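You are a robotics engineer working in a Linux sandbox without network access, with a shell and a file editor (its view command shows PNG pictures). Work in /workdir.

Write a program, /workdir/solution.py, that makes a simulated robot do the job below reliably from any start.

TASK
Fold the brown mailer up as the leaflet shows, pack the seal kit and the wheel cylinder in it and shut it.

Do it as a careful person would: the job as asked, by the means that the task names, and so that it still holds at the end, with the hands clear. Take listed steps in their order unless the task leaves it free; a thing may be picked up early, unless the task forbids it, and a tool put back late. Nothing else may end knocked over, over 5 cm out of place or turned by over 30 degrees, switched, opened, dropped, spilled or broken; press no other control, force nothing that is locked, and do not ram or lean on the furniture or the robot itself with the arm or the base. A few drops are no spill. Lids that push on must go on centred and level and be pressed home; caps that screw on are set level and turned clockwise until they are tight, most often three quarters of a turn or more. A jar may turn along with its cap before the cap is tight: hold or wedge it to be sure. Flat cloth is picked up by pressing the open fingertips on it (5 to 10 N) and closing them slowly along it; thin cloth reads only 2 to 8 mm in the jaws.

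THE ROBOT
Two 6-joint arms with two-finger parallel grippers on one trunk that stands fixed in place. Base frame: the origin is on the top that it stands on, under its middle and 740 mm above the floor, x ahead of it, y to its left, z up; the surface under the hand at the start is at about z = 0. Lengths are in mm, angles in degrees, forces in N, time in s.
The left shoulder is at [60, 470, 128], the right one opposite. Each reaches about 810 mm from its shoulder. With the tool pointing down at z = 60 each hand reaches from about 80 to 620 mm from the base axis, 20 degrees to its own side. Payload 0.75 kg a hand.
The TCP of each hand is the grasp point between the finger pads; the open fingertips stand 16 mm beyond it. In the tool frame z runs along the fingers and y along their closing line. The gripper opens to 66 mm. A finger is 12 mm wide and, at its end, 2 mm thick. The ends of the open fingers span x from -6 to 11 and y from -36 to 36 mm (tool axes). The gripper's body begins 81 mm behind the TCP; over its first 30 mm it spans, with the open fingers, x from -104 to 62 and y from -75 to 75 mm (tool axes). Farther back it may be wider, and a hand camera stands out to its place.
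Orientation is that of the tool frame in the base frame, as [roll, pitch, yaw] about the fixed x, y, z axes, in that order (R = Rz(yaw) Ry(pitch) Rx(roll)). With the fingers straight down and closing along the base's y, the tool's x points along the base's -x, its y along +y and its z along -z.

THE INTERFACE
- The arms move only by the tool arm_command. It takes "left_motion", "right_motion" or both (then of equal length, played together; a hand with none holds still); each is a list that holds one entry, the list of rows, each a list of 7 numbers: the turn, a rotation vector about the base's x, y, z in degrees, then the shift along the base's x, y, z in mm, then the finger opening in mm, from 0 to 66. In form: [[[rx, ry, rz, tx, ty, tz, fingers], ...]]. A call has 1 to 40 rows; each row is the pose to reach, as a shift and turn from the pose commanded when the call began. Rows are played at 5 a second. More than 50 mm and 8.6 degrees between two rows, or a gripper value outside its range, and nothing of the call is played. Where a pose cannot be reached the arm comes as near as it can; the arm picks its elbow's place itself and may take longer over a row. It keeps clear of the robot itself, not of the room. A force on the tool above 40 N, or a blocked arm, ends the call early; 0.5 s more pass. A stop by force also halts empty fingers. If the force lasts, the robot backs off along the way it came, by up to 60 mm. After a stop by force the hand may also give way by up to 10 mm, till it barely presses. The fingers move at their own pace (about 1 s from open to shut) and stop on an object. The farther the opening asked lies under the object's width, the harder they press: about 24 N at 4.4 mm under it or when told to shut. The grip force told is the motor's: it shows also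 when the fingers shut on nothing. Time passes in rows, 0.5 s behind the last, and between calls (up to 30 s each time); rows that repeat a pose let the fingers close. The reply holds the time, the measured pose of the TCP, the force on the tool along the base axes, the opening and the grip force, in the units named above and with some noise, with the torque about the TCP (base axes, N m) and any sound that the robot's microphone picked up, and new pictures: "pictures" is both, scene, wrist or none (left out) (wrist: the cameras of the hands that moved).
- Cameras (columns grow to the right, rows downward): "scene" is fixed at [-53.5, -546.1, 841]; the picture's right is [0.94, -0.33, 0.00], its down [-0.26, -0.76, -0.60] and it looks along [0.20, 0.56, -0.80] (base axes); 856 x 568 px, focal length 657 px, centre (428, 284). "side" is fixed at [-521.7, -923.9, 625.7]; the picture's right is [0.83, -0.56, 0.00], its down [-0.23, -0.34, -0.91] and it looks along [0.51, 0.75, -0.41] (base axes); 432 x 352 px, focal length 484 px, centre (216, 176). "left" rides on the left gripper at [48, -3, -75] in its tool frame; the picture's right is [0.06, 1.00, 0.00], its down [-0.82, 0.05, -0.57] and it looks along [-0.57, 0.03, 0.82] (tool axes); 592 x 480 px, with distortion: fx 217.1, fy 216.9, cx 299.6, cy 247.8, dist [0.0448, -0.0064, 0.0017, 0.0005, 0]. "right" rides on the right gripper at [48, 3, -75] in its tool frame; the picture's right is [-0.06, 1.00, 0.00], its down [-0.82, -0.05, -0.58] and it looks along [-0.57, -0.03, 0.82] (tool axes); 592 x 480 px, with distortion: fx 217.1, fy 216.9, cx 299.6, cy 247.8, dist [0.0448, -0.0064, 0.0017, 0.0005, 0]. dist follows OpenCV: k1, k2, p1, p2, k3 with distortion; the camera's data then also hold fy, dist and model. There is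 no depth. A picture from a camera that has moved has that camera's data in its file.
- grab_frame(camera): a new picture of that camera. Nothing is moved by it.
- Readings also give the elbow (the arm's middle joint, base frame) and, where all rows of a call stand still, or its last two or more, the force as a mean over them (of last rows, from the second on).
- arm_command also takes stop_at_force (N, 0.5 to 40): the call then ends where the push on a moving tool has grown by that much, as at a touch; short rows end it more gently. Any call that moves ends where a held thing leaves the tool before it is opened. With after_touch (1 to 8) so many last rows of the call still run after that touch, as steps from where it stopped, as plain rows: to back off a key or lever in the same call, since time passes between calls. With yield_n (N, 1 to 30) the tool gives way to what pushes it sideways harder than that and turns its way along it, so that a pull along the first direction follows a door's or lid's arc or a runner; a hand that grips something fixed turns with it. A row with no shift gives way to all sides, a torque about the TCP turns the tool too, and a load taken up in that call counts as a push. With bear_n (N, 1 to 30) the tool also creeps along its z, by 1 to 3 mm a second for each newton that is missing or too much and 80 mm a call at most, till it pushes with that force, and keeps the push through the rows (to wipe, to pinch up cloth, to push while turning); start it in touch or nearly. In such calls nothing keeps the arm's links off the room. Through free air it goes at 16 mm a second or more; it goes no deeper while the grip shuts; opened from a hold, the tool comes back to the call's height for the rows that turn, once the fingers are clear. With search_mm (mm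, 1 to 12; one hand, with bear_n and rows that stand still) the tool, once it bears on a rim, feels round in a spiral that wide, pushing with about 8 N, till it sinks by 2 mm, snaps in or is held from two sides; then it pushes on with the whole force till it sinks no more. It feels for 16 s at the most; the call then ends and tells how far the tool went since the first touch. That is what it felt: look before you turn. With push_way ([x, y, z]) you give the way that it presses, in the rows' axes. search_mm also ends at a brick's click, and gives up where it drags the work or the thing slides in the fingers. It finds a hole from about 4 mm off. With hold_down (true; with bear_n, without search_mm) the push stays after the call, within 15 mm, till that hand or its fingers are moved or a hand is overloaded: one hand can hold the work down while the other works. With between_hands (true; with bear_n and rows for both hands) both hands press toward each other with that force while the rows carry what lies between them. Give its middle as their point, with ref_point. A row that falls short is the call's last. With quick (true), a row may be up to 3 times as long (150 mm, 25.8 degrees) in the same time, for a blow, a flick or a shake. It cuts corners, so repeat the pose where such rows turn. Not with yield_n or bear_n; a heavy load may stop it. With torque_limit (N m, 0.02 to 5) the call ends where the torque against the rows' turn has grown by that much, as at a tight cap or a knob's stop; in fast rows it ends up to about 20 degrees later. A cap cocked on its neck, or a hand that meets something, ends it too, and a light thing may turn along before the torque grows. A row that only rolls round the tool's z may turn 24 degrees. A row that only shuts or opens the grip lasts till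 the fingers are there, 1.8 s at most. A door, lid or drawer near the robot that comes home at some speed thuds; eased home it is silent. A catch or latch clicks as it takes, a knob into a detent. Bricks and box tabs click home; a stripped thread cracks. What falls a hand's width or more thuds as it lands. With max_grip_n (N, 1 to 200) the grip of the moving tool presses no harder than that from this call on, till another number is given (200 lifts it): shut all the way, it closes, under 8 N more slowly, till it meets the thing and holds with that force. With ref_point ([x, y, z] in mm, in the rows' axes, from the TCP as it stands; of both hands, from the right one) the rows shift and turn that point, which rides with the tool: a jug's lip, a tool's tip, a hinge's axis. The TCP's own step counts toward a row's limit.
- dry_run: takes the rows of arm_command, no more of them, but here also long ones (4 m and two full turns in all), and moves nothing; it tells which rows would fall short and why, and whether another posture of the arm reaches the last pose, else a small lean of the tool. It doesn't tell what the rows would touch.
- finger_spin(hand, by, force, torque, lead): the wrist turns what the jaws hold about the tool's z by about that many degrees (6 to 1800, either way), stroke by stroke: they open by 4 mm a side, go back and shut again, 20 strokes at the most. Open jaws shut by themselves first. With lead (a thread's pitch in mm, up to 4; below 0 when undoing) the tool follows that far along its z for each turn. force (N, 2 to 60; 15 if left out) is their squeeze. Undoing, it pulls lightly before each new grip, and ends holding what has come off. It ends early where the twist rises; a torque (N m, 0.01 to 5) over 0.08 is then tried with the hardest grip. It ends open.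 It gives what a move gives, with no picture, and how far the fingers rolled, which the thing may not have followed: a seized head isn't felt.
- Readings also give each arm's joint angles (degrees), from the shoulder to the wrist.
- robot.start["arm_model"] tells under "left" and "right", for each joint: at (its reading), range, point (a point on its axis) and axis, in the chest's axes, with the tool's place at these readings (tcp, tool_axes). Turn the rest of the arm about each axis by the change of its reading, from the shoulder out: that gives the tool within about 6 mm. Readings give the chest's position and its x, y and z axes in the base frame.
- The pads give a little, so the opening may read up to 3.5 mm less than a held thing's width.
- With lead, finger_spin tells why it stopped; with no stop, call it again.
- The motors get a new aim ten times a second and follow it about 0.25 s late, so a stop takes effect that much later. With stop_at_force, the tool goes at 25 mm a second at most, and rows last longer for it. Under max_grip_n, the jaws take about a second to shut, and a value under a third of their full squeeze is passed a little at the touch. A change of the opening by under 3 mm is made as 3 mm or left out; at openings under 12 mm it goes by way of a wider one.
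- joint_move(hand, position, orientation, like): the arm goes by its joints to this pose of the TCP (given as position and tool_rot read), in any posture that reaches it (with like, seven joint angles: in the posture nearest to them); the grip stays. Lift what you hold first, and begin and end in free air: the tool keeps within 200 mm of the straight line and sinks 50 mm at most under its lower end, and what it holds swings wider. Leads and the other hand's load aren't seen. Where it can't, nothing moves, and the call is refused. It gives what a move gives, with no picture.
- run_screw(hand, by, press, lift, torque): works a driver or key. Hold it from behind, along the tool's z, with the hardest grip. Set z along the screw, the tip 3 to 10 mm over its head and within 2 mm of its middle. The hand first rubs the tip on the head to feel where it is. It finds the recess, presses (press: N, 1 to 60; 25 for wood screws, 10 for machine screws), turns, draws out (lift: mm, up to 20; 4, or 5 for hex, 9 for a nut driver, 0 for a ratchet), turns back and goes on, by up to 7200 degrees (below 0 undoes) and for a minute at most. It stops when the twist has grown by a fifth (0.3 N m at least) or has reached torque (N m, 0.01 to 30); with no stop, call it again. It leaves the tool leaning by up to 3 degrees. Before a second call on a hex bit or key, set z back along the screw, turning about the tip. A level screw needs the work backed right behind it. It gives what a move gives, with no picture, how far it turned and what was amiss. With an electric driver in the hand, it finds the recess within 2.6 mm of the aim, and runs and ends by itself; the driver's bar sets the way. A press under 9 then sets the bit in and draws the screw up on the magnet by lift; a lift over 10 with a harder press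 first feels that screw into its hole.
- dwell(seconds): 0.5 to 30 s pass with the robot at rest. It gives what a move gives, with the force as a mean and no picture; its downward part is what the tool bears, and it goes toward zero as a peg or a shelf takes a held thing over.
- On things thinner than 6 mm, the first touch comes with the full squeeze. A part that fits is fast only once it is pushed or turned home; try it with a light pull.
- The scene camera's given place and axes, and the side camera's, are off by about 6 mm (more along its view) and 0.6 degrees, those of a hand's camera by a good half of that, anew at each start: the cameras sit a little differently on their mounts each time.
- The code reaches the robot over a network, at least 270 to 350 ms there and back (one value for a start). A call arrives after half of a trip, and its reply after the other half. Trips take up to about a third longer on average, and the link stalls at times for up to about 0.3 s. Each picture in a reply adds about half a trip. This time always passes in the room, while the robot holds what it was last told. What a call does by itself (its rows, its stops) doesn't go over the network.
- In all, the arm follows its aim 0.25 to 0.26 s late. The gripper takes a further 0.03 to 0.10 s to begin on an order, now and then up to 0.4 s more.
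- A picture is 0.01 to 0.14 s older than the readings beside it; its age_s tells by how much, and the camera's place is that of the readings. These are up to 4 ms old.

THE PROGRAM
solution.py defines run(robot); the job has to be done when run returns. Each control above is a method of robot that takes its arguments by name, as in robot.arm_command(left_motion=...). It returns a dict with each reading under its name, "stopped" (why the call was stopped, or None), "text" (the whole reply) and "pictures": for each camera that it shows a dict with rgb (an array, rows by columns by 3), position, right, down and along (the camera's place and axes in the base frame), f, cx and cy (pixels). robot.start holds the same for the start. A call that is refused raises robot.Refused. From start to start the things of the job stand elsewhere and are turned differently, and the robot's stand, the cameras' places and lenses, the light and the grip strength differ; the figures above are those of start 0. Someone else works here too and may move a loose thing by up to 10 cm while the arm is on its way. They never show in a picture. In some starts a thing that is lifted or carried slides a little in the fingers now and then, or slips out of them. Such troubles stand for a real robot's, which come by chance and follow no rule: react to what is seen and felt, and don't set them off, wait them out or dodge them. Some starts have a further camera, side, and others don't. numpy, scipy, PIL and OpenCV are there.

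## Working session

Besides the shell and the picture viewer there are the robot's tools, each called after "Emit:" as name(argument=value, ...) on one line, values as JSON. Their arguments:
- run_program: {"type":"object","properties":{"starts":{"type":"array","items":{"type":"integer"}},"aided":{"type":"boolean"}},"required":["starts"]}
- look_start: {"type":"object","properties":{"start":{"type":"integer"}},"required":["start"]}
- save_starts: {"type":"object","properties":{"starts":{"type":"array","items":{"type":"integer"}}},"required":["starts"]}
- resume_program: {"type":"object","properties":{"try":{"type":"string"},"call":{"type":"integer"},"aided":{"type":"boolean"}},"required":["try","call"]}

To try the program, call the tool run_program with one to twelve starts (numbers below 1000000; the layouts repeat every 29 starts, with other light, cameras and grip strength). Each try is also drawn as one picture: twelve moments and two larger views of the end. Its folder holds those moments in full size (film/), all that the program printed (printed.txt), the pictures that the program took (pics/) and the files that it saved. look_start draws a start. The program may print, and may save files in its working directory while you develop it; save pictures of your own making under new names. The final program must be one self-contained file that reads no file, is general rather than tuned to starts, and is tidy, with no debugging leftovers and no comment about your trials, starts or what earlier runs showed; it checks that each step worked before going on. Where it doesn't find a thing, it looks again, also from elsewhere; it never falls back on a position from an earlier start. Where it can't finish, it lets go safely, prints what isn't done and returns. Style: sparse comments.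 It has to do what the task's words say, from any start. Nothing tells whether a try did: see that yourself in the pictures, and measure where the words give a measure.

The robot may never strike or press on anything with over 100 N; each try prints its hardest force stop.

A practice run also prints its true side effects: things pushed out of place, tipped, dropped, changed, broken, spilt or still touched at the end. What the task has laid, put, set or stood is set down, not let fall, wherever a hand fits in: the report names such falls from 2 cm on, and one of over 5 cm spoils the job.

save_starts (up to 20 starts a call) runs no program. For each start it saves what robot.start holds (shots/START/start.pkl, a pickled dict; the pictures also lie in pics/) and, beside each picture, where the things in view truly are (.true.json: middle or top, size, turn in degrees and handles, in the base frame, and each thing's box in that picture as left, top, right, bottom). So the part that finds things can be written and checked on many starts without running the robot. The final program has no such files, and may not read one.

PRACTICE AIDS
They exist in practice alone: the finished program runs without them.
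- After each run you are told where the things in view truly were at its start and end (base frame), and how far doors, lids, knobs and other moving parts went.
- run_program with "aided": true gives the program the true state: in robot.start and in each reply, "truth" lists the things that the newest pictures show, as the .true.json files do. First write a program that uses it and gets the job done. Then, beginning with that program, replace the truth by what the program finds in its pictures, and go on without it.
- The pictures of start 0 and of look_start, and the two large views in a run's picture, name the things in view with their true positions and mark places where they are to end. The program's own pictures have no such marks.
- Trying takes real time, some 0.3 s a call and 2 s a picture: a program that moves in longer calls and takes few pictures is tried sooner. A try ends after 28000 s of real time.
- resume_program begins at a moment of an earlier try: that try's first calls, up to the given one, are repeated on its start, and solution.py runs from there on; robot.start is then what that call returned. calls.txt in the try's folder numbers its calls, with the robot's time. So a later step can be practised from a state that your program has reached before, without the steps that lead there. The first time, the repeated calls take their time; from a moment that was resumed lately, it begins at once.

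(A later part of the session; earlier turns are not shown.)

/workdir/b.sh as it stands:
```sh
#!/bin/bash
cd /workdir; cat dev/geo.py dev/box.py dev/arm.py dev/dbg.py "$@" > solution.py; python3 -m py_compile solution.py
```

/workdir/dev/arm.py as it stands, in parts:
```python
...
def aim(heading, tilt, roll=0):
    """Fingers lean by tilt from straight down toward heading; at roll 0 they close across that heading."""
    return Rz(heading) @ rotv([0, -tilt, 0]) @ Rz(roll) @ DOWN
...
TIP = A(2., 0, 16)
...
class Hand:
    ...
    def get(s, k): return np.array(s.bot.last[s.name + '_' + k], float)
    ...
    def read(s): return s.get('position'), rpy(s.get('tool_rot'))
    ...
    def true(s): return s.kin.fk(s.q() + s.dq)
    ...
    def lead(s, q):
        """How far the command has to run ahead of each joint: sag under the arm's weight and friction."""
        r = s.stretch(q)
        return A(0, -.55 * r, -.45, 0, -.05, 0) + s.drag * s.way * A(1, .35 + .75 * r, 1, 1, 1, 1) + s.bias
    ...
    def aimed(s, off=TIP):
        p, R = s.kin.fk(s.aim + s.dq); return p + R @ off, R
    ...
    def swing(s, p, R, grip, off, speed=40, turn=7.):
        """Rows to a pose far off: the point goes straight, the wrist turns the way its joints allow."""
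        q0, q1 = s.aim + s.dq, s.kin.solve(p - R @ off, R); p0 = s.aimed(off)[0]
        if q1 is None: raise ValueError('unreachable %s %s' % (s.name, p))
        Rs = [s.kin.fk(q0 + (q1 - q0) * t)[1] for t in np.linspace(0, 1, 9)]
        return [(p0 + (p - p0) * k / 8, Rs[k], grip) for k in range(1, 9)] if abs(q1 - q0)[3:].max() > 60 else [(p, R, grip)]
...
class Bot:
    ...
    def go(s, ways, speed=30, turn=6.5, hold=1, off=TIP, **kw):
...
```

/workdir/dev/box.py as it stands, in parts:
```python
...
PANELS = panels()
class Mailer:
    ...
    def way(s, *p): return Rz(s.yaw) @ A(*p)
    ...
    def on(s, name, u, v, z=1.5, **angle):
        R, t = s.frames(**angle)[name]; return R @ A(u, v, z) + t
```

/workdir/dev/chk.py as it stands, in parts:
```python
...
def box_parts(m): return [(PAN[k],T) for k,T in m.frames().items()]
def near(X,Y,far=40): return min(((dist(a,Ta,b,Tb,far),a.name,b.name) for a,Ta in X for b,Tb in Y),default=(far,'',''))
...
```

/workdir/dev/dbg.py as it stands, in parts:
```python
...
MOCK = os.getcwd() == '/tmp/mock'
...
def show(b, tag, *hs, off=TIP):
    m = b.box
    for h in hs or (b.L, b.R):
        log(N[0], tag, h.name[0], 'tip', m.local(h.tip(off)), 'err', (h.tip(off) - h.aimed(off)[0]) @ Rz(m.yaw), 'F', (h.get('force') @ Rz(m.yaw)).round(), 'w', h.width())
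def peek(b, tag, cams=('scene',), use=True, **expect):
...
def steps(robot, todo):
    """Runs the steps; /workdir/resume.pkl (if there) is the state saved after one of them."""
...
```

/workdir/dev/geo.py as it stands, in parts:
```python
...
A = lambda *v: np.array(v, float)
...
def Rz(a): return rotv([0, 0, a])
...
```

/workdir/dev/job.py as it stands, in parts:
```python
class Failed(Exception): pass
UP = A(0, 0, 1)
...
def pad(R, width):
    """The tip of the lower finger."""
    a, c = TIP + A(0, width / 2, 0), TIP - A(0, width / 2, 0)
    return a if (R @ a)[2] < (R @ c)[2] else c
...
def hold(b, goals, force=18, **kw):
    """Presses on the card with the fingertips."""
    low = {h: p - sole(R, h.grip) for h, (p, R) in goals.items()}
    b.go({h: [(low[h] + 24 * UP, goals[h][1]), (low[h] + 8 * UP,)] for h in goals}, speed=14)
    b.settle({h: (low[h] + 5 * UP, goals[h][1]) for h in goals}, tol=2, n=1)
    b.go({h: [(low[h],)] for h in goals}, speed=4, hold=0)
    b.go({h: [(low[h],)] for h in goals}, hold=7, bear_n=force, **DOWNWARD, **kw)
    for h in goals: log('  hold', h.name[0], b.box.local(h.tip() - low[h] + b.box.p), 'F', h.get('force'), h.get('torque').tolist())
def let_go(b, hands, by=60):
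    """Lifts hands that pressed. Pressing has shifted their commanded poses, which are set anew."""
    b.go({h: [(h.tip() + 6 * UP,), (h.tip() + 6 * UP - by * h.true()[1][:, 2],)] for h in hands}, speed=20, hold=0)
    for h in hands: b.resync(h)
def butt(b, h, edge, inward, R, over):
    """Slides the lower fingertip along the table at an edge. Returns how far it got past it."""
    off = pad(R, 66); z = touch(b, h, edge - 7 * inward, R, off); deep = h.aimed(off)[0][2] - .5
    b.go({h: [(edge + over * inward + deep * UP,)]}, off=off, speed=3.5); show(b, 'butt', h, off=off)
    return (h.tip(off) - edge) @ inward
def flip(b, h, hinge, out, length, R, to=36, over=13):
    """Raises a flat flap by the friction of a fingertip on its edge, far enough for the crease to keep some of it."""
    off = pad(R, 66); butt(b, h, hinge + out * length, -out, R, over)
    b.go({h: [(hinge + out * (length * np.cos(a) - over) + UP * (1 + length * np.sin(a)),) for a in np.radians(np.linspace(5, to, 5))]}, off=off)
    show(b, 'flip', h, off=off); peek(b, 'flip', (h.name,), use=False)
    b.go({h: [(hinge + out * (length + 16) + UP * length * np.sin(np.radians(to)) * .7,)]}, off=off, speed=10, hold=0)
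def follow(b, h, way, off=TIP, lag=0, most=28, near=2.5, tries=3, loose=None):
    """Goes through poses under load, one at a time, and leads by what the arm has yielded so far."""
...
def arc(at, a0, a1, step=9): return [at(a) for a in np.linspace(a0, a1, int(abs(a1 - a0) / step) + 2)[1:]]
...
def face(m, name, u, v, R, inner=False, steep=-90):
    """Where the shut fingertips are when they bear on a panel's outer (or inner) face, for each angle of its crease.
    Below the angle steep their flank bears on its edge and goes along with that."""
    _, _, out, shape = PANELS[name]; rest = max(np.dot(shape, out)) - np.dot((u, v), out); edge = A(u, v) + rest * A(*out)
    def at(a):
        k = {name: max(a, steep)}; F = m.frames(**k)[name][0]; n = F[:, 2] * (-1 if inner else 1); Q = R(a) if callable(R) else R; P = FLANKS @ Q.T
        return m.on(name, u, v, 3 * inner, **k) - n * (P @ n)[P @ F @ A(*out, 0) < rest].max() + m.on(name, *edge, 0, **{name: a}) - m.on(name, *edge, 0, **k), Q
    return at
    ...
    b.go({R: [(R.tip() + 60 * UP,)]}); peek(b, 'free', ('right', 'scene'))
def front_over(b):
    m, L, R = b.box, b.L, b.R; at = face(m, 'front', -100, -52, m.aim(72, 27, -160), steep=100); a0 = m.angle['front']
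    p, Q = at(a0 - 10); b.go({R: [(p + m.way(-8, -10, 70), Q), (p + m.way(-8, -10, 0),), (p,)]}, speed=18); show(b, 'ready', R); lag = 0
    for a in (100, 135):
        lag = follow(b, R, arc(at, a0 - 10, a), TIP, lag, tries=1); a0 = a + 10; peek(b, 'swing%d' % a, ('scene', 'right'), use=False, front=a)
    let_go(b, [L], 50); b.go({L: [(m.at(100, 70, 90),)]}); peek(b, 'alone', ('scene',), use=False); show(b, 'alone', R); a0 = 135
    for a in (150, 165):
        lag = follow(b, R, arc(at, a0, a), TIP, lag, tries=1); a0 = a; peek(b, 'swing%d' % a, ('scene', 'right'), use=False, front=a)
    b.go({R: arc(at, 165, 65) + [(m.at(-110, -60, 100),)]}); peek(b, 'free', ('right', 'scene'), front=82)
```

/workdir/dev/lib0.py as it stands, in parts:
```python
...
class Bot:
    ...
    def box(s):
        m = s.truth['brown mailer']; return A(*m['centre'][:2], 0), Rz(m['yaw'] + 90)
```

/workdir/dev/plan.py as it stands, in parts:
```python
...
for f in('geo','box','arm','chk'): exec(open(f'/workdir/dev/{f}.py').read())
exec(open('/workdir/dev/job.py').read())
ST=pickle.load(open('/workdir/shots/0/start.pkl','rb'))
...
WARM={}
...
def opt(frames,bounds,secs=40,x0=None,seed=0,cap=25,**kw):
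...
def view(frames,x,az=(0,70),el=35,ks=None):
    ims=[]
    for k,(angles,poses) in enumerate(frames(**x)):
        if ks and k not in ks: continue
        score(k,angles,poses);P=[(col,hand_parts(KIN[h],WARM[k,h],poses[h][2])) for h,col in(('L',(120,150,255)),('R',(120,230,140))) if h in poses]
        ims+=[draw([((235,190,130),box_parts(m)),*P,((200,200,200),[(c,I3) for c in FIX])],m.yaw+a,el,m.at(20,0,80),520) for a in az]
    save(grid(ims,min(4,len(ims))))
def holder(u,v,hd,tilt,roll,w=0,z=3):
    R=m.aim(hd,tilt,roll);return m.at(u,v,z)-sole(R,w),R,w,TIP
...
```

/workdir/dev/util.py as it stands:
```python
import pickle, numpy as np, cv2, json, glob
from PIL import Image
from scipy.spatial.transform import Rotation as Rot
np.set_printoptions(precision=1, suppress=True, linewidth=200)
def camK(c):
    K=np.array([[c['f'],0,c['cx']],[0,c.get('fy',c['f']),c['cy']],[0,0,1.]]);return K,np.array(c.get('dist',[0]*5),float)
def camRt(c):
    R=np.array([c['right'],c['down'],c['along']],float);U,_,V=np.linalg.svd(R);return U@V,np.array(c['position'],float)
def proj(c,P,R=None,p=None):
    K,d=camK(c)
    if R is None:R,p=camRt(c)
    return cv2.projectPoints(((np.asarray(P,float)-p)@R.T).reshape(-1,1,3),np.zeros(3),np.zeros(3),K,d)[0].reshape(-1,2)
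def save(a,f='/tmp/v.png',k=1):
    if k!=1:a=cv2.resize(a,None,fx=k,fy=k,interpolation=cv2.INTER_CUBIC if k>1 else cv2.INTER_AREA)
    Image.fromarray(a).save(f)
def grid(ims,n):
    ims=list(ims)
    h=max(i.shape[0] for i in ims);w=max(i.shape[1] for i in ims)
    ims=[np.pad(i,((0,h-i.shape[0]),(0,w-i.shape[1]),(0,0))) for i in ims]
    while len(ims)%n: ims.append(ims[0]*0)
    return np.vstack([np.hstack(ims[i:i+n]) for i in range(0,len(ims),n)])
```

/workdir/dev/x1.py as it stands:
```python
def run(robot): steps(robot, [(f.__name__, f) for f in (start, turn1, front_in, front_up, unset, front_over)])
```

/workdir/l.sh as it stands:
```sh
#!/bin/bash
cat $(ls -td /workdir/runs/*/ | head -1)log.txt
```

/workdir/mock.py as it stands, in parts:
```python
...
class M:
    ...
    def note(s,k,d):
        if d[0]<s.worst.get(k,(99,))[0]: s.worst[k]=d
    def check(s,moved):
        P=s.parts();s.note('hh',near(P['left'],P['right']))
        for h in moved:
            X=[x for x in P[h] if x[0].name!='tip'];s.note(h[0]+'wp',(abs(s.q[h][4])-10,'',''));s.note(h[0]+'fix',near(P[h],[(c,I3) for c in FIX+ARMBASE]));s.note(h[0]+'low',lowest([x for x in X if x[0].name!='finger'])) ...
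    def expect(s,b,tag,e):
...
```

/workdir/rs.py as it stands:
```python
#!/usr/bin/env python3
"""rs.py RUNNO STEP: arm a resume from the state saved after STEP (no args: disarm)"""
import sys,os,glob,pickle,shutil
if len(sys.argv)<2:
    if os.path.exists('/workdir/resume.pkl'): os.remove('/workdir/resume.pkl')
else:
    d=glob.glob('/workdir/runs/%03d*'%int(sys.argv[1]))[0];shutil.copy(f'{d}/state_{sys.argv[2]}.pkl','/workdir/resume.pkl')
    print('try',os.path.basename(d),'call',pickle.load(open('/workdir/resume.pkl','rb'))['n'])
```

View /tmp/v.png

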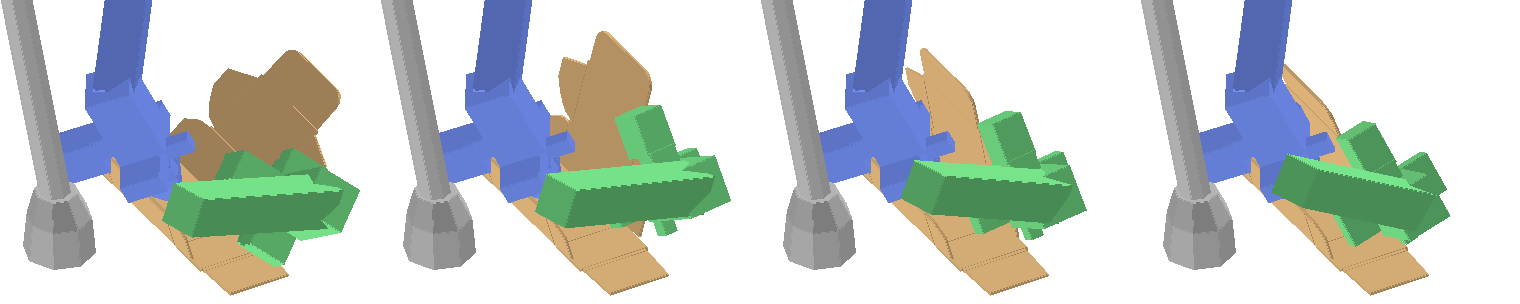

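```bash
cd /workdir
python3 - <<'E'
s=open('dev/job.py').read()
a=s.index('def front_over')
s=s[:a]+'''def front_over(b):
    m, L, R = b.box, b.L, b.R; at = face(m, 'front', -100, -52, m.aim(72, 27, -160), steep=100); a0 = m.angle['front']
    p, Q = at(a0 - 10); b.go({R: [(p + m.way(-8, -10, 70), Q), (p + m.way(-8, -10, 0),), (p,)]}, speed=18); show(b, 'ready', R)
    follow(b, R, arc(at, a0 - 10, 138), TIP, 0, tries=1); peek(b, 'swing', ('scene',), use=False, front=138)
    b.go({R: arc(at, 138, 65, 14) + [(m.at(-95, -70, 110),)]}); peek(b, 'free', ('scene',), front=76); let_go(b, [L], 70)
def scoop(b, h, hinge, heading, length, roll):
    """Gets the lower finger under the edge of a flat flap."""
    m = b.box; out = -m.way(*Rz(heading)[:, 0]); R = m.aim(heading, 15, roll); off = pad(R, 66); edge = hinge + out * length
    b.go({h: h.swing(edge + 10 * out + 70 * UP, R, 66, off)}, off=off); peek(b, 'before', (h.name,))
    for _ in range(3):
        flip(b, h, hinge, out, length, R, np.degrees(np.arcsin(28 / length))); peek(b, 'let', (h.name,))
        if butt(b, h, edge, -out, m.aim(heading, 40, roll), 16) > 5 or MOCK: return off
        b.go({h: [(edge + 10 * out + 12 * UP,)]}, off=off)
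    raise Failed('not under')
def back_in(b):
    m, L, R = b.box, b.L, b.R; Q = m.aim(90, 48, -90)
    b.go({R: R.swing(m.at(0, -140, 90), Q, 0, TIP)}); hold(b, {R: (m.at(0, -120, 3), Q)}, 16); peek(b, 'held')
    scoop(b, L, m.at(51.5, -30, 0), 180, 222.7, ROLL)
ROLL = 90
chain = lambda a: dict(back=a, lid=a * .72, tuck=a * .12)
def back_up(b):
    m, L = b.box, b.L; Q = L.aimed()[1]; off = pad(Q, 66); at = lambda a: (m.on('tuck', 254, -30, 0, **chain(a)), Q)
    b.go({L: arc(at, 2, 42, 5)}, off=off, speed=15); show(b, 'up', L, off=off); peek(b, 'up', ('scene', 'left'), use=False, **chain(42))
    b.go({L: arc(at, 42, 16, 5) + [(at(14)[0] + m.way(45, 0, 0),)]}, off=off, speed=20); peek(b, 'free', ('scene',), back=18, lid=12, tuck=0)
def back_over(b):
    m, L = b.box, b.L; Q = m.aim(180, 45, 180); edge = m.on('tuck', 274.2, -40, 0); top = lambda a: m.on('tuck', 274.2, -40, 0, **chain(a)) + m.way(-2, 0, -28)
    b.go({L: L.swing(edge + m.way(25, 0, -28), Q, 0, TIP)}); peek(b, 'ready', ('left',), use=False)
    b.go({L: [(edge + m.way(-2, 0, -28),)] + [(top(a),) for a in np.linspace(22, 44, 5)]}, speed=15); peek(b, 'up', ('scene', 'left'), use=False, **chain(44))
    at = face(m, 'back', 104, -68, Q)
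    b.go({L: [at(66)]}, speed=12); show(b, 'down', L); peek(b, 'down', ('scene', 'left'), use=False, back=66, lid=14, tuck=0); lag = 0
    for a0, a in ((66, 105), (105, 138), (138, 152)):
        lag = follow(b, L, arc(at, a0, a), TIP, lag, tries=1); peek(b, 'swing%d' % a, ('scene',), use=False, back=a, lid=13)
    b.go({L: arc(at, 152, 70, 14) + [(at(70)[0] + m.way(40, 0, 20),)]}); peek(b, 'free', ('scene',), back=80)
'''
open('dev/job.py','w').write(s)
open('dev/x1.py','w').write("def run(robot): steps(robot, [(f.__name__, f) for f in (start, turn1, front_in, front_up, unset, front_over, back_in, back_up, back_over)])\n")
E
./b.sh dev/job.py dev/x1.py && ./mock.py 0; sed -i 's/^ROLL = 90/ROLL = -90/' dev/job.py;  ./b.sh dev/job.py dev/x1.py && OWN=1 ./mock.py 0
```

```text
swing rfix:6(finger/polefoot) lbox:7(finger/front) rbox:7(finger/front)
free 
held rroom:-4(rail/goods) rbox:5(finger/outerR)
before rbox:5(finger/outerR)
flip lroom:-16(rail/leaflet) rbox:5(finger/outerR)
let lroom:-11(rail/leaflet) rbox:5(finger/outerR)
up lroom:-53(block/leaflet) lbox:6(finger/tuck) rbox:5(finger/outerR)
free lroom:-21(block/leaflet) rbox:5(finger/outerR)
ready lroom:-65(block/leaflet) rbox:5(finger/outerR)
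up lroom:-60(block/leaflet) lbox:3(finger/tuck) rbox:5(finger/outerR)
down lbox:5(cam/wingR) rbox:5(finger/outerR)
swing105 lbox:12(finger/lid) rbox:3(rail/wingR)
swing138 hh:20(rail/rail) rbox:-0(finger/bearR)
swing152 hh:14(rail/rail) rbox:-3(finger/bearR)
free hh:20(rail/rail) lroom:4(block/leaflet) rbox:5(finger/outerR)
mock ok
left [ 12.  -8.  90.  18.  38. -50.] [ 55.  28. 138.  67.  94. 148.] maxstep [3. 4. 3. 5. 5. 6.]
right [ 55.   9.  83.  18.  29. -18.] [ 84.  35. 110.  64.  71. 127.] maxstep [ 3.  4.  5.  4.  6. 10.]
swing rfix:6(finger/polefoot) lbox:7(finger/front) rbox:7(finger/front)
free 
held rbox:5(finger/outerR)
before rbox:5(finger/outerR)
flip rbox:5(finger/outerR)
let rbox:5(finger/outerR)
up lbox:6(finger/tuck) rbox:5(finger/outerR)
free rbox:5(finger/outerR)
ready lroom:12(block/leaflet) rbox:5(finger/outerR)
up lbox:3(finger/tuck) rbox:5(finger/outerR)
down lbox:5(cam/wingR) rbox:5(finger/outerR)
swing105 lbox:12(finger/lid) rbox:3(rail/wingR)
swing138 hh:20(rail/rail) rbox:-0(finger/bearR)
swing152 hh:14(rail/rail) rbox:-3(finger/bearR)
free hh:20(rail/rail) rbox:5(finger/outerR)
mock ok
left [12. -8. 90. 18. 38. 43.] [ 55.  28. 138.  67.  94. 158.] maxstep [4. 4. 5. 6. 5. 6.]
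right [ 55.   9.  83.  18.  29. -18.] [ 84.  35. 110.  64.  71. 127.] maxstep [ 3.  4.  5.  4.  6. 10.]
```

```bash
cd /workdir && sed -i 's/m.at(0, -140, 90)/m.at(-12, -140, 90)/; s/m.at(0, -120, 3)/m.at(-12, -122, 3)/; s/^ROLL = -90/ROLL = 90/' dev/job.py && ./b.sh dev/job.py dev/x1.py && OWN=1 ./mock.py 0 | tail -9; python3 - <<'E'
import json,glob
for k in range(29):
    T={t['name']:t for f in glob.glob(f'/workdir/shots/{k}/pics/*.true.json') for t in json.load(open(f))['things']}
    t=T.get('box leaflet');m=T['brown mailer'];print(k,t and (t['centre'][:2],t['yaw']+90),m['centre'][:2],m['yaw']+90,end=' | ' if k%2==0 else '\n')
E
```

```text
up lbox:3(finger/tuck) rbox:5(finger/outerR)
down lbox:5(cam/wingR) rbox:5(finger/outerR)
swing105 lbox:12(finger/lid) rbox:4(rail/wingR)
swing138 rbox:5(finger/outerR)
swing152 hh:23(rail/rail) rbox:5(finger/bearR)
free rbox:5(finger/outerR)
mock ok
left [ 12.  -8.  90.  18.  38. -50.] [ 55.  28. 138.  67.  94. 148.] maxstep [3. 4. 3. 5. 5. 6.]
right [ 55.   9.  83.  18.  29. -20.] [ 84.  33. 110.  65.  71. 127.] maxstep [ 3.  4.  5.  4.  6. 10.]
0 ([577.0, 127.0], -6.0) [159.0, 145.0] 11.0 | 1 ([535.0, 74.0], -10.0) [83.0, 192.0] 39.0
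2 ([489.0, 133.0], 0.0) [77.0, 198.0] -20.0 | 3 ([534.0, 172.0], -21.0) [122.0, 178.0] -23.0
4 ([537.0, 25.0], -19.0) [79.0, 165.0] 14.0 | 5 ([558.0, 53.0], -7.0) [145.0, 133.0] 28.0
6 ([555.0, 134.0], 11.0) [47.0, 202.0] 13.0 | 7 ([540.0, 3.0], 8.0) [113.0, 189.0] -16.0
8 ([599.0, 78.0], -7.0) [110.0, 201.0] -34.0 | 9 None [158.0, 263.0] -8.0
10 ([553.0, 152.0], 13.0) [161.0, 155.0] -32.0 | 11 ([493.0, 187.0], -18.0) [93.0, 199.0] 29.0
12 ([543.0, 96.0], -11.0) [88.0, 191.0] 16.0 | 13 ([548.0, 136.0], -1.0) [111.0, 133.0] -8.0
14 ([535.0, 238.0], 13.0) [87.0, 186.0] -8.0 | 15 ([552.0, 104.0], -12.0) [153.0, 151.0] -18.0
16 ([556.0, 160.0], -18.0) [91.0, 209.0] -29.0 | 17 ([578.0, 113.0], 4.0) [148.0, 127.0] -5.0
18 ([563.0, 217.0], 3.0) [162.0, 111.0] -3.0 | 19 ([588.0, 57.0], 3.0) [83.0, 188.0] 26.0
20 ([582.0, 63.0], 8.0) [141.0, 150.0] -8.0 | 21 ([546.0, 171.0], -14.0) [164.0, 188.0] 0.0
22 ([585.0, 83.0], 2.0) [73.0, 192.0] 21.0 | 23 ([596.0, 55.0], 8.0) [163.0, 149.0] -32.0
24 ([549.0, 203.0], 14.0) [145.0, 153.0] -13.0 | 25 ([581.0, 62.0], 11.0) [61.0, 181.0] -33.0
26 None [103.0, 206.0] 25.0 | 27 ([553.0, 147.0], 18.0) [97.0, 204.0] -37.0
28 ([540.0, 102.0], -15.0) [108.0, 179.0] 3.0 | 
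```

Emit:
resume_program(try="034_start0", call=69, aided=true)

```text
start 0: the program ran to its end; ended at 214 s after 71 calls; force stops 0; side effects: parcel right side is still touched; picture: runs/036_start0/film.png
truly, at the start (base frame, mm): brown mailer middle [159.0, 145.0, 2.0], turned -79.0 degrees; seal kit middle [77.0, -302.0, 20.0], turned 164.0 degrees; brown mailer inside top [163.0, 146.0, 3.0], turned -79.0 degrees; wheel cylinder middle [104.0, -210.0, 25.0], turned 164.0 degrees; brown mailer right lid wing middle [341.0, 77.0, 2.0], turned to 0.0 degrees (shut 90.0, open 0.0); brown mailer right back ear middle [260.0, 55.0, 2.0], turned to 0.0 degrees (shut 90.0, open 0.0); brown mailer lid middle [322.0, 176.0, 2.0], turned to -0.0 degrees (shut 90.0, open 0.0); brown mailer tuck flap middle [399.0, 191.0, 2.0], turned to -0.0 degrees (shut 90.0, open 0.0); brown mailer back wall middle [241.0, 161.0, 2.0], turned to -0.0 degrees (shut 90.0, open 0.0); blue shorts middle [345.0, -374.0, 33.0], its own corners (two of the hem, then the upper outer ends) [[337.0, -426.0, 1.0], [454.0, -421.0, 1.0], [468.0, -313.0, 3.0], [319.0, -286.0, 3.0]], the middle of its top edge [424.0, -358.0, 1.0], 18% lying open; box leaflet middle [577.0, 127.0, 133.0], turned -96.0 degrees; brown mailer right outer wall middle [182.0, 26.0, 2.0], turned to -0.0 degrees (shut 90.0, open 0.0); brown mailer right wall top middle [188.0, -9.0, 2.0], turned to -0.0 degrees (shut 90.0, open 0.0); brown mailer right inner wall middle [195.0, -43.0, 2.0], turned to -0.0 degrees (shut 90.0, open 0.0); brown mailer left lid wing middle [303.0, 275.0, 2.0], turned to 0.0 degrees (shut 90.0, open 0.0); brown mailer left back ear middle [220.0, 266.0, 2.0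], turned to 0.0 degrees (shut 90.0, open 0.0)
truly, at the end (base frame, mm): brown mailer middle [137.0, 132.0, 2.0], turned -52.0 degrees; seal kit middle [77.0, -302.0, 20.0], turned 164.0 degrees; brown mailer inside top [140.0, 135.0, 3.0], turned -52.0 degrees; wheel cylinder middle [104.0, -210.0, 25.0], turned 164.0 degrees; brown mailer right outer wall middle [211.0, 36.0, 2.0], turned to -0.0 degrees (shut 90.0, open 0.0); brown mailer right wall top middle [232.0, 8.0, 2.0], turned to 0.8 degrees (shut 90.0, open 0.0); brown mailer right front ear middle [157.0, 12.0, 32.0], turned to 5.5 degrees (shut 90.0, open 0.0); brown mailer right inner wall middle [254.0, -20.0, 2.0], turned to -0.0 degrees (shut 90.0, open 0.0); brown mailer right back ear middle [249.0, 83.0, 32.0], turned to -5.2 degrees (shut 90.0, open 0.0); brown mailer right lid wing middle [255.0, 96.0, 114.0], turned to 0.2 degrees (shut 90.0, open 0.0); brown mailer lid middle [194.0, 176.0, 115.0], turned to 1.0 degrees (shut 90.0, open 0.0); brown mailer back wall middle [182.0, 167.0, 34.0], turned to 79.2 degrees (shut 90.0, open 0.0); brown mailer tuck flap middle [204.0, 184.0, 192.0], turned to 1.4 degrees (shut 90.0, open 0.0); brown mailer front wall middle [89.0, 96.0, 33.0], turned to 74.9 degrees (shut 90.0, open 0.0); brown mailer left lid wing middle [133.0, 256.0, 114.0], turned to 0.1 degrees (shut 90.0, open 0.0); brown mailer left back ear middle [118.0, 254.0, 32.0], turned to -5.2 degrees (shut 90.0, open 0.0)
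truly, parts that move: brown mailer right lid wing turns from 90 (shut) to 0 (open) degrees: 0 at the start, 0 to 0.2 on the way, 0.2 at the end; brown mailer right back ear turns from 90 (shut) to 0 (open) degrees: 0 at the start, -16.7 to 0.1 on the way, -5.2 at the end; brown mailer lid turns from 90 (shut) to 0 (open) degrees: -0 at the start, -0 to 12.2 on the way, 1 at the end; brown mailer tuck flap turns from 90 (shut) to 0 (open) degrees: -0 at the start, -0 to 4 on the way, 1.4 at the end; brown mailer back wall turns from 90 (shut) to 0 (open) degrees: -0 at the start, -0 to 144.9 on the way, 79.2 at the end; brown mailer right outer wall turns from 90 (shut) to 0 (open) degrees: -0 at the start, -0.4 to 0.5 on the way, -0 at the end; brown mailer right wall top turns from 90 (shut) to 0 (open) degrees: -0 at the start, -0 to 0.8 on the way, 0.8 at the end; brown mailer right inner wall turns from 90 (shut) to 0 (open) degrees: -0 at the start, -0 to -0 on the way, -0 at the end
```

```bash
cd /workdir && ./l.sh | cut -c1-200; ./v.py w=400 n=4 _up_ down swing1 'free_scene'
```

```text
== front_over
70 ready r tip [-119.3  -52.4   15.8] err [-1.7 -0.4 -1.3] F [-9. -9.  1.] w 0.0
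    lack [-3.3 -1.  -5.2] lag [ 4.1 -2.5  0.5] F [-6. -3.  6.] other [-4.  3. 21.]
    lack [-2.  -0.7 -2.3] lag [ 1.3 -3.3 -4. ] F [10.  8.  5.] other [-3.  4. 21.]
85 swing t 123.3 ([138.0, 132.0, 2.0], 37.0, 0) front=136 fearL=-3 fearR=-2
87 free t 126.7 ([138.0, 132.0, 2.0], 37.0, 0) front=75 fearR=5
== back_in
  hold r [ 4.6  5.8 -1.1] F [ -5.4 -12.2  20.5] [0.01, 0.34, 0.33]
94 held t 140.4 ([138.0, 132.0, 2.0], 37.0, 0) front=75 fearR=5
96 before t 148.4 ([138.0, 132.0, 2.0], 37.0, 0) front=75 fearR=5
  touch l z -0.2 give 0.43 pen 3.3 F [ 2.6 -1.  14.8]
100 butt l tip [272.9 -28.5   0.5] err [11.7  1.5  4. ] F [ 15. -11.  -3.] w 65.9
101 flip l tip [269.9 -28.1  31.7] err [10.5  1.9  2.7] F [ 8.  2. -9.] w 65.9
102 flip t 158.9 ([137.0, 132.0, 2.0], 38.0, 0) front=75 back=4 lid=6 tuck=2 fearR=5
104 let t 161.1 ([137.0, 132.0, 2.0], 38.0, 0) front=75 fearR=5
  touch l z -0.7 give 0.44 pen 2.8 F [ 0.3  1.5 10.1]
110 butt l tip [260.1 -36.6   0.8] err [ 1.6 -1.5  3.5] F [ 11. -10.  -3.] w 65.9
== back_up
111 up l tip [141.4 -28.7 180.1] err [1.4 1.3 3.6] F [ 4. -2. -6.] w 65.9
113 up t 176.4 ([137.0, 132.0, 2.0], 38.0, 0) front=75 back=55 lid=12 tuck=4 fearR=5
115 free t 181.5 ([137.0, 132.0, 2.0], 38.0, 0) front=75 back=23 fearR=5
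== back_over
117 ready t 186.2 ([137.0, 132.0, 2.0], 37.0, 0) front=75 back=23 fearR=5
120 up t 191.2 ([137.0, 132.0, 2.0], 37.0, 0) front=75 back=62 lid=9 tuck=3 fearR=5
121 down l tip [ 81.1 -68.1  46.5] err [-0.8 -0.1  1. ] F [3. 0. 5.] w 0.0
123 down t 195.8 ([137.0, 132.0, 2.0], 37.0, 0) front=75 back=64 lid=7 tuck=2 fearR=5
    lack [ 0.1 -0.2 -0.4] lag [-2.9  0.2 -0.4] F [  7. -13.  -6.] other [-2. -4. 18.]
129 swing105 t 202.2 ([137.0, 132.0, 2.0], 38.0, 0) front=75 back=101 fearR=5
    lack [ 0.3  0.6 -0.2] lag [ 0.1  0.5 -2.8] F [ 4. -1.  8.] other [-3. -3. 17.]
134 swing138 t 206.9 ([137.0, 132.0, 2.0], 38.0, 0) front=75 back=135 fearR=6
    lack [-2.5  0.6 -4.6] lag [-0.9  1.  -4.7] F [10.  5. 18.] other [-2. -3. 18.]
    lack [-0.9  0.5 -2.6] lag [-3.   1.5 -8.6] F [11.  5. 21.] other [-1. -4. 19.]
138 swing152 t 210.5 ([137.0, 132.0, 2.0], 38.0, 0) front=75 back=145 bearL=-17 fearR=6 bearR=-17
140 free t 213.7 ([137.0, 132.0, 2.0], 38.0, 0) front=75 back=79 bearL=-5 fearR=6 bearR=-5
```

View /tmp/v.png

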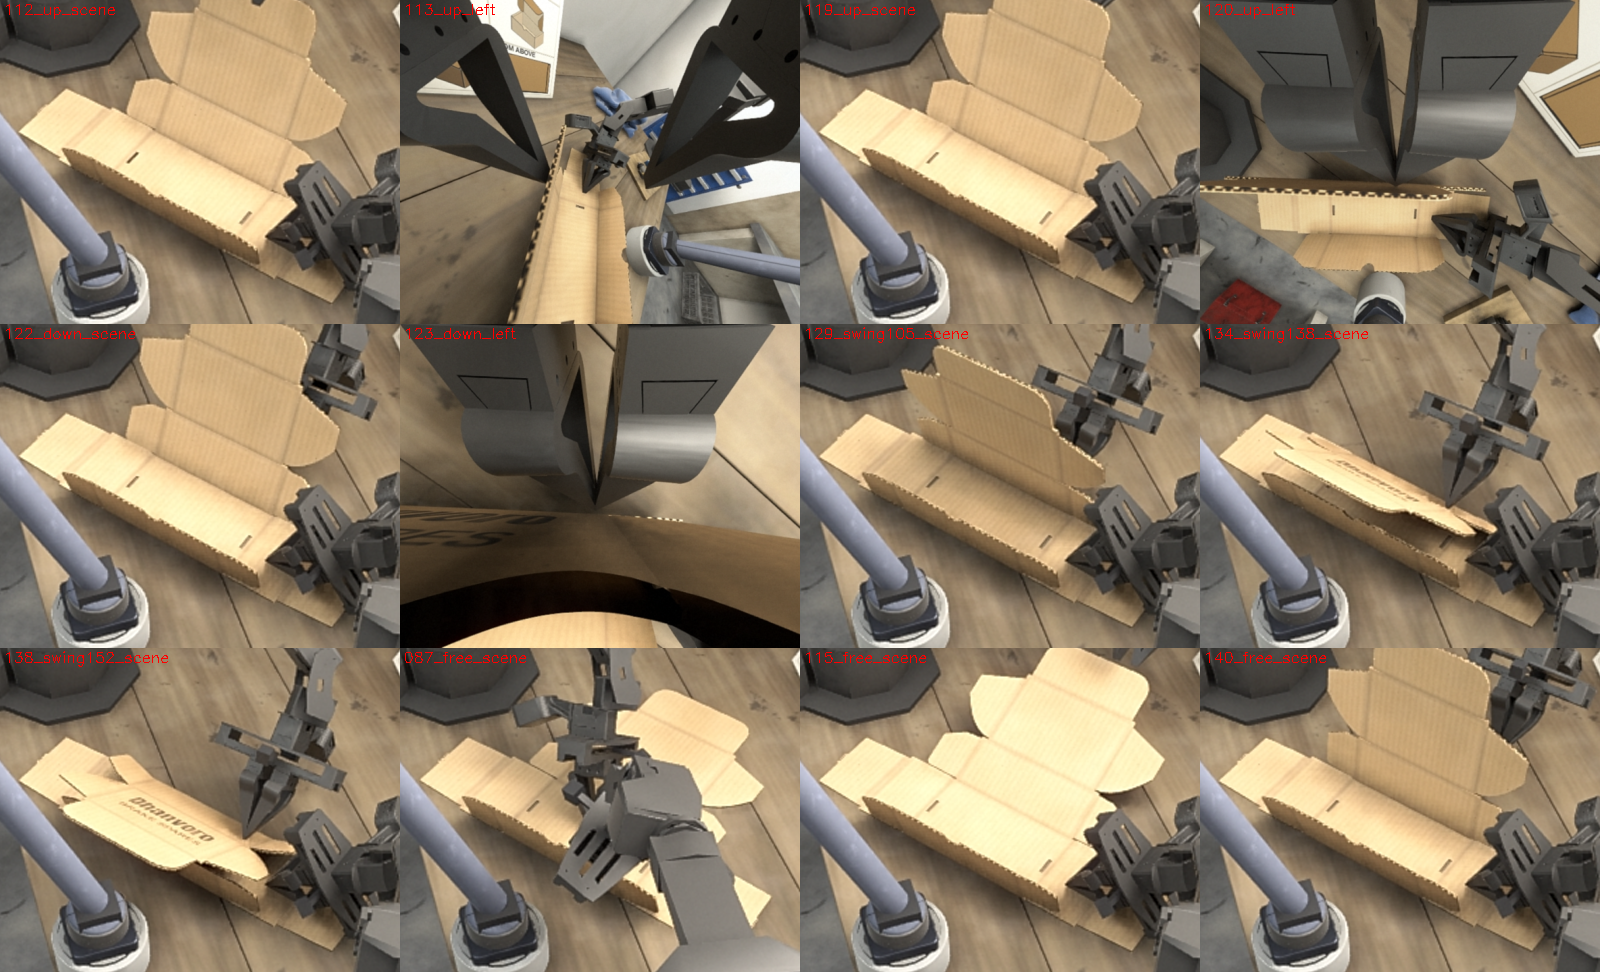

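```bash
cd /workdir
cat > /tmp/o2.py <<'E'
exec(open('/workdir/dev/plan.py').read())
W=dict(front=75,back=79,bearL=-5)
def ear(name,e,a,Q,**k):
    m.angle.update(dict.fromkeys(PANELS,0.));m.angle.update(W)
    p,Q=face(m,name,85*e,-117,Q,steep=50)(a);return dict(W,**{name:a},**k),(p,Q,0,TIP)
def side(lead,tilt,w,roll,**k):
    Q=m.aim(90,tilt,roll);off=TIP+A(0,w/2,0)*np.sign(Q[:,1]@m.way(0,1,0))
    return dict(W,fearR=88,bearR=88,**k),(m.at(-6,*lead),Q,w,off)
if sys.argv[1]=='h':
  def F(u,v,hd,tilt,roll):
    L=holder(u,v,hd,tilt,roll)
    fr=[side((-38,70),30,66,90,outerR=90,topR=45,innerR=45),side((-61,27),8,29,90,outerR=90,topR=75,innerR=75),side((-79,21),0,11,90,outerR=90,topR=90,innerR=90),ear('fearR',-1,140,m.aim(100,45,0)),ear('bearR',1,140,m.aim(70,45,0))]
    return [(a,dict(L=L,R=r)) for a,r in fr]
  x=opt(F,dict(u=(-25,15),v=(15,50),hd=(-130,20),tilt=(0,56),roll=(-180,180)),100,skip=('base','fearR','bearR','outerR','topR','innerR'))
  view(F,x,az=(20,),ks=[0,2,3,4])
else:
  for name,e in(('fearR',-1),('bearR',1)):
    def F(h0,h1,t0,t1,roll):
      return [(a,dict(R=r)) for a,r in [ear(name,e,-15+155*k,m.aim(h0+(h1-h0)*k,t0+(t1-t0)*k,roll)) for k in(0,.33,.66,1)]]
    WARM.clear();x=opt(F,dict(h0=(50,130),h1=(50,130),t0=(25,56),t1=(25,56),roll=(-180,180)),50,skip=('base',name))
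E
export OMP_NUM_THREADS=1; (python3 /tmp/o2.py h > /tmp/a.txt &  python3 /tmp/o2.py e > /tmp/b.txt; wait); cat /tmp/a.txt /tmp/b.txt
```

```text
-7 u=-16 v=50 hd=-84 tilt=32 roll=-103 | 4Rbox:-7(rail/wingR) 2Rbox:14(cam/lid) 3Rbox:15(rail/wingR) 0Rroll:15(/) 1Rbox:15(cam/lid) 0Rbox:16(cam/wingR)
-7 u=-10 v=43 hd=-80 tilt=31 roll=-125 | 4Rbox:-7(rail/wingR) 2Rbox:14(cam/lid) 3Rbox:15(rail/wingR) 0Rroll:15(/) 1Rbox:15(cam/lid) 2hh:16(rail/rail)
14 h0=119 h1=56 t0=36 t1=30 roll=-35 | 3Rfbox:26(finger/front) 2Rbox:27(block/lid) 3Rwp:27(/) 3Rbox:27(block/wingR) 0Rfix:32(/) 1Rfix:32(/)
14 h0=83 h1=87 t0=28 t1=29 roll=-180 | 0Rgoods:26(block/goods) 3Rfbox:26(finger/front) 2Rbox:26(rail/wingR) 3Rbox:29(rail/wingR) 1Rfix:32(/) 2Rfix:32(/)
10 h0=50 h1=66 t0=44 t1=50 roll=149 | 0Rleaf:14(rail/leaflet) 0Rbox:17(rail/wingR) 0Rfbox:18(finger/wingR) 0Rwp:18(/) 1Rwp:19(/) 2Rwp:20(/)
10 h0=50 h1=60 t0=42 t1=41 roll=152 | 0Rleaf:14(rail/leaflet) 0Rbox:15(rail/wingR) 0Rfbox:17(finger/wingR) 1Rbox:17(cam/wingR) 3Rbox:18(cam/wingR) 2Rbox:19(cam/wingR)
```

```bash
cd /workdir && sed -i "s/ear('fearR',-1,140,m.aim(100,45,0)),ear('bearR',1,140,m.aim(70,45,0))/ear('fearR',-1,140,m.aim(85,28,180)),ear('bearR',1,140,m.aim(64,48,150))/; s/roll=(-180,180)),100/roll=(-180,180)),60,seed=int(sys.argv[2])/" /tmp/o2.py; export OMP_NUM_THREADS=1; (python3 /tmp/o2.py h 1 > /tmp/a.txt &  python3 /tmp/o2.py h 2 > /tmp/b.txt; wait); cat /tmp/a.txt /tmp/b.txt
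```

```text
8 u=-1 v=49 hd=-67 tilt=31 roll=-127 | 2Rbox:14(cam/lid) 0Rroll:15(/) 1Rbox:15(cam/lid) 2hh:16(rail/rail) 0Rbox:16(cam/wingR) 0Lbox:18(block/fearL)
8 u=-12 v=50 hd=-75 tilt=33 roll=-116 | 2Rbox:14(cam/lid) 0Rroll:15(/) 1Rbox:15(cam/lid) 0Lbox:16(rail/fearL) 1Lbox:16(rail/fearL) 2Lbox:16(rail/fearL)
8 u=-8 v=50 hd=-74 tilt=32 roll=-121 | 2Rbox:14(cam/lid) 0Rroll:15(/) 1Rbox:15(cam/lid) 0Rbox:16(cam/wingR) 0Lbox:17(cam/wingL) 1Lbox:17(cam/wingL)
8 u=-20 v=46 hd=-86 tilt=30 roll=-118 | 2Rbox:14(cam/lid) 0Rroll:15(/) 1Rbox:15(cam/lid) 0Rbox:16(cam/wingR) 0Lbox:17(rail/fearL) 1Lbox:17(rail/fearL)
```

```bash
cd /workdir && python3 - <<'E'
s=open('dev/job.py').read()
s=s.replace("for a0, a in ((66, 105), (105, 138), (138, 152)):","for a0, a in ((66, 144),):").replace("arc(at, 152, 70, 14)","arc(at, 144, 70, 14)")
s+='''def travel(b, h, *poses, grip=0, off=TIP):
    for p, R in poses: b.go({h: h.swing(p, R, grip, off)}, off=off, hold=0)
def hold_left(b):
    m, L, R = b.box, b.L, b.R; Q = m.aim(-70, 31, -124); let_go(b, [R], 70)
    travel(b, L, (m.at(140, 20, 270), m.aim(180, 20, 180)), (m.at(-5, 60, 270), m.aim(-70, 0, -124)), (m.at(-10, 60, 80), Q))
    hold(b, {L: (m.at(-5, 46, 3), Q)}, 16); peek(b, 'held')
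def ear(b, name, e, R0, R1):
    m, R = b.box, b.R; at = face(m, name, 85 * e, -117, lambda a: m.aim(*(R0 + (R1 - R0) * np.clip(a / 140, 0, 1))), steep=50); a0 = m.angle[name] - 22; p, Q = at(a0)
    travel(b, R, (p + m.way(-15 * (e > 0), -60, 25), Q), (p + m.way(0, -25, 0), Q)); b.go({R: [(p,)]}, speed=15); peek(b, 'ready', ('scene', 'right'), use=False)
    follow(b, R, arc(at, a0, 142, 14), tries=1, most=10); peek(b, 'over', ('scene', 'right'), use=False, **{name: 140})
    b.go({R: arc(at, 142, 50, 14) + [(m.at(25 * e, -160, 70),)]}); peek(b, 'free', ('scene',), **{name: 72})
def ear_f(b): ear(b, 'fearR', -1, A(85, 28, 180), A(85, 28, 180))
def ear_b(b): ear(b, 'bearR', 1, A(50, 44, 150), A(64, 48, 150))
def side_in(b): scoop(b, b.R, b.box.at(-6, -88.2, 0), 90, 134.8, 90)
curl = lambda a: dict(outerR=a, topR=a * .2, innerR=a * .15)
def side_up(b):
    m, R = b.box, b.R; Q = R.aimed()[1]; off = pad(Q, 66); at = lambda a: (m.on('innerR', -6, -200, 0, **curl(a)), Q)
    b.go({R: arc(at, 2, 88, 8)}, off=off, speed=15); show(b, 'up', R, off=off); peek(b, 'up', ('scene', 'right'), use=False, **curl(88), fearR=88, bearR=88)
    b.go({R: arc(at, 88, 30, 8) + [(at(30)[0] + m.way(0, -45, 0),)]}, off=off, speed=20); peek(b, 'free', ('scene', 'right'), **curl(42), fearR=72, bearR=72)
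def side_over(b):
    m, R = b.box, b.R; Q = lambda t: m.aim(90, t, 90); lead = lambda w: TIP + A(0, w / 2, 0) * np.sign(Q(0)[:, 1] @ m.way(0, 1, 0))
    e = m.on('innerR', -6, -223, 0); a0 = m.angle['outerR']; top = lambda a: m.on('innerR', -6, -223, 0, **curl(a)) + m.way(0, -5, -20)
    b.go({R: [(e + m.way(0, -30, -20), Q(35), 66)]}, off=lead(66)); peek(b, 'ready', ('scene', 'right'), use=False)
    b.go({R: [(top(a),) for a in np.linspace(a0, 75, 4)]}, off=lead(66), speed=15); peek(b, 'push', ('scene', 'right'), use=False, **curl(75), fearR=85, bearR=85)
    for g, tilt, w in ((50, 35, 66), (90, 30, 66), (120, 16, 50), (150, 8, 30), (172, 2, 16)):
        k = dict(outerR=90, topR=g / 2, innerR=g / 2); p = m.on('innerR', -6, -204, 0, **k) - Q(tilt) @ (lead(w) - TIP)
        b.go({R: [(p, Q(tilt), w)]}, speed=10); show(b, 'roll', R); peek(b, 'roll%d' % g, ('scene', 'right'), use=False, **k, fearR=90, bearR=90)
    b.go({R: [(m.at(-6, -85, 22), Q(0), 0)]}, hold=6); show(b, 'pinch', R); peek(b, 'pinch', ('scene', 'right'), use=False)
    b.go({R: [(None, None, 30)]}, hold=3); peek(b, 'open', ('scene', 'right'))
'''
open('dev/job.py','w').write(s)
open('dev/x1.py','w').write("def run(robot): steps(robot, [(f.__name__, f) for f in (start, turn1, front_in, front_up, unset, front_over, back_in, back_up, back_over, hold_left, ear_f, ear_b, side_in, side_up, side_over)[:STOP]])\nSTOP = 12\n")
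s=open('mock.py').read()
s=s.replace("        for h in moved:\n","""        import inspect
        if any(f.function=='travel' for f in inspect.stack(0)):
            for h in moved: s.note(h[0]+'way',near(P[h],box_parts(s.bot.box)))
        for h in moved:\n""")
open('mock.py','w').write(s)
E
./rs.py 36 back_over; sed -i 's/STOP = 12/STOP = 15/' dev/x1.py; ./b.sh dev/job.py dev/x1.py && OWN=1 ./mock.py 0
```

```text
try 036_start0 call 140
held rlow:-2(rail/table)
ready 
over rbox:1(finger/fearR)
free 
ready rbox:-2(finger/bearR)
over rbox:8(finger/fearR)
free 
before 
flip 
let 
FAIL ValueError('unreachable right [276.6 -56.5  20.4] [  54.1   24.8   94.9   32.1   56.6 -175. ]') [('side_in', 465, 'def side_in(b): scoop(b, b.R, b.box.at(-6, -88.2, 0), 90, 134.8, 90)'), ('scoop', 430, 'if butt(b, h, edge, -out, m.aim(heading, 40, roll), 16) > 5 or MOCK: return off'), ('butt', 344, 'off = pad(R, 66); z = touch(b, h, edge - 7 * inward, R, off); deep = h.aimed(off)[0][2] - ')]
left [ 32. -19.  91. -48.  38. -73.] [103.  11. 142.  44. 102.  80.] maxstep [ 3.  5.  9.  9.  8. 11.]
right [  48.    8.   80.   15.   22. -163.] [ 72.  34. 115.  67.  67. 148.] maxstep [3. 6. 4. 3. 4. 7.]
```

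```bash
cd /workdir && sed -i 's/90, 134.8, 90)/90, 134.8, -90)/' dev/job.py && python3 - <<'E'
s=open('/workdir/dev/job.py').read()
s=s.replace("b.go({R: [(e + m.way(0, -30, -20), Q(35), 66)]}, off=lead(66)); peek","travel(b, R, (e + m.way(0, -60, 40), m.aim(90, 30, 0)), (e + m.way(0, -30, -20), Q(30)), grip=66, off=lead(66)); peek").replace("((50, 35, 66), (90, 30, 66)","((50, 30, 66), (90, 28, 66)")
open('/workdir/dev/job.py','w').write(s)
E
./b.sh dev/job.py dev/x1.py && OWN=1 ./mock.py 0 draw 10,60 25 ready over roll90 roll150
```

```text
held rlow:-2(rail/table)
ready 
over rbox:1(finger/fearR)
free 
ready rbox:-2(finger/bearR)
over rbox:8(finger/fearR)
free 
before 
flip 
let 
up 
free 
ready rway:2(tip/innerR)
FAIL ValueError('unreachable right [251.8 -24.7  82.1] [ 50.8  21.5  94.8  33.9  61.  175. ]') [('side_over', 475, "b.go({R: [(top(a),) for a in np.linspace(a0, 75, 4)]}, off=lead(66), speed=15); peek(b, 'p"), ('_traced', 259, 'r = _go(s, ways, *a, **k)'), ('go', 220, 'rows = {h: h.rows(w, speed, turn, off[h] if isinstance(off, dict) else off) for h, w in wa')]
left [ 32. -19.  91. -48.  38. -73.] [103.  11. 142.  44. 102.  80.] maxstep [ 3.  5.  9.  9.  8. 11.]
right [ 49.   8.  72.  15.  22. -84.] [ 72.  34. 115.  67.  71. 175.] maxstep [3. 6. 4. 8. 4. 7.]
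```

```bash
cd /workdir && python3 - <<'E'
s=open('/workdir/dev/job.py').read()
s=s.replace("(e + m.way(0, -60, 40), m.aim(90, 30, 0)), (e + m.way(0, -30, -20), Q(30))","(e + m.way(0, -60, 60), m.aim(90, 12, 0)), (e + m.way(0, -40, 0), Q(8)), (e + m.way(0, -25, -20), Q(8))").replace("((50, 30, 66), (90, 28, 66), (120, 16, 50), (150, 8, 30)","((50, 10, 66), (90, 12, 66), (120, 12, 50), (150, 8, 30)").replace("+ m.way(0, -5, -20)","+ m.way(0, -9, -20)")
open('/workdir/dev/job.py','w').write(s)
E
./b.sh dev/job.py dev/x1.py && OWN=1 ./mock.py 0 draw 10,60 25 ready over roll90 roll150
```

```text
held rlow:-2(rail/table)
ready 
over rbox:1(finger/fearR)
free 
ready rbox:-2(finger/bearR)
over rbox:8(finger/fearR)
free 
before 
flip 
let 
up 
free 
ready rway:6(tip/innerR)
push rbox:1(finger/innerR)
roll50 rbox:9(finger/innerR)
roll90 
roll120 rbox:7(finger/outerR)
roll150 hh:24(rail/rail) rbox:2(finger/outerR)
roll172 hh:21(rail/rail) rbox:2(finger/outerR)
pinch hh:21(rail/rail) rbox:-4(finger/innerR)
open rbox:6(finger/innerR)
mock ok
left [ 32. -19.  91. -48.  38. -73.] [103.  11. 142.  44. 102.  80.] maxstep [ 3.  5.  9.  9.  8. 11.]
right [  49.    8.   57.    0.   22. -159.] [ 77.  44. 115.  67.  79. 148.] maxstep [3. 6. 4. 8. 4. 7.]
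```

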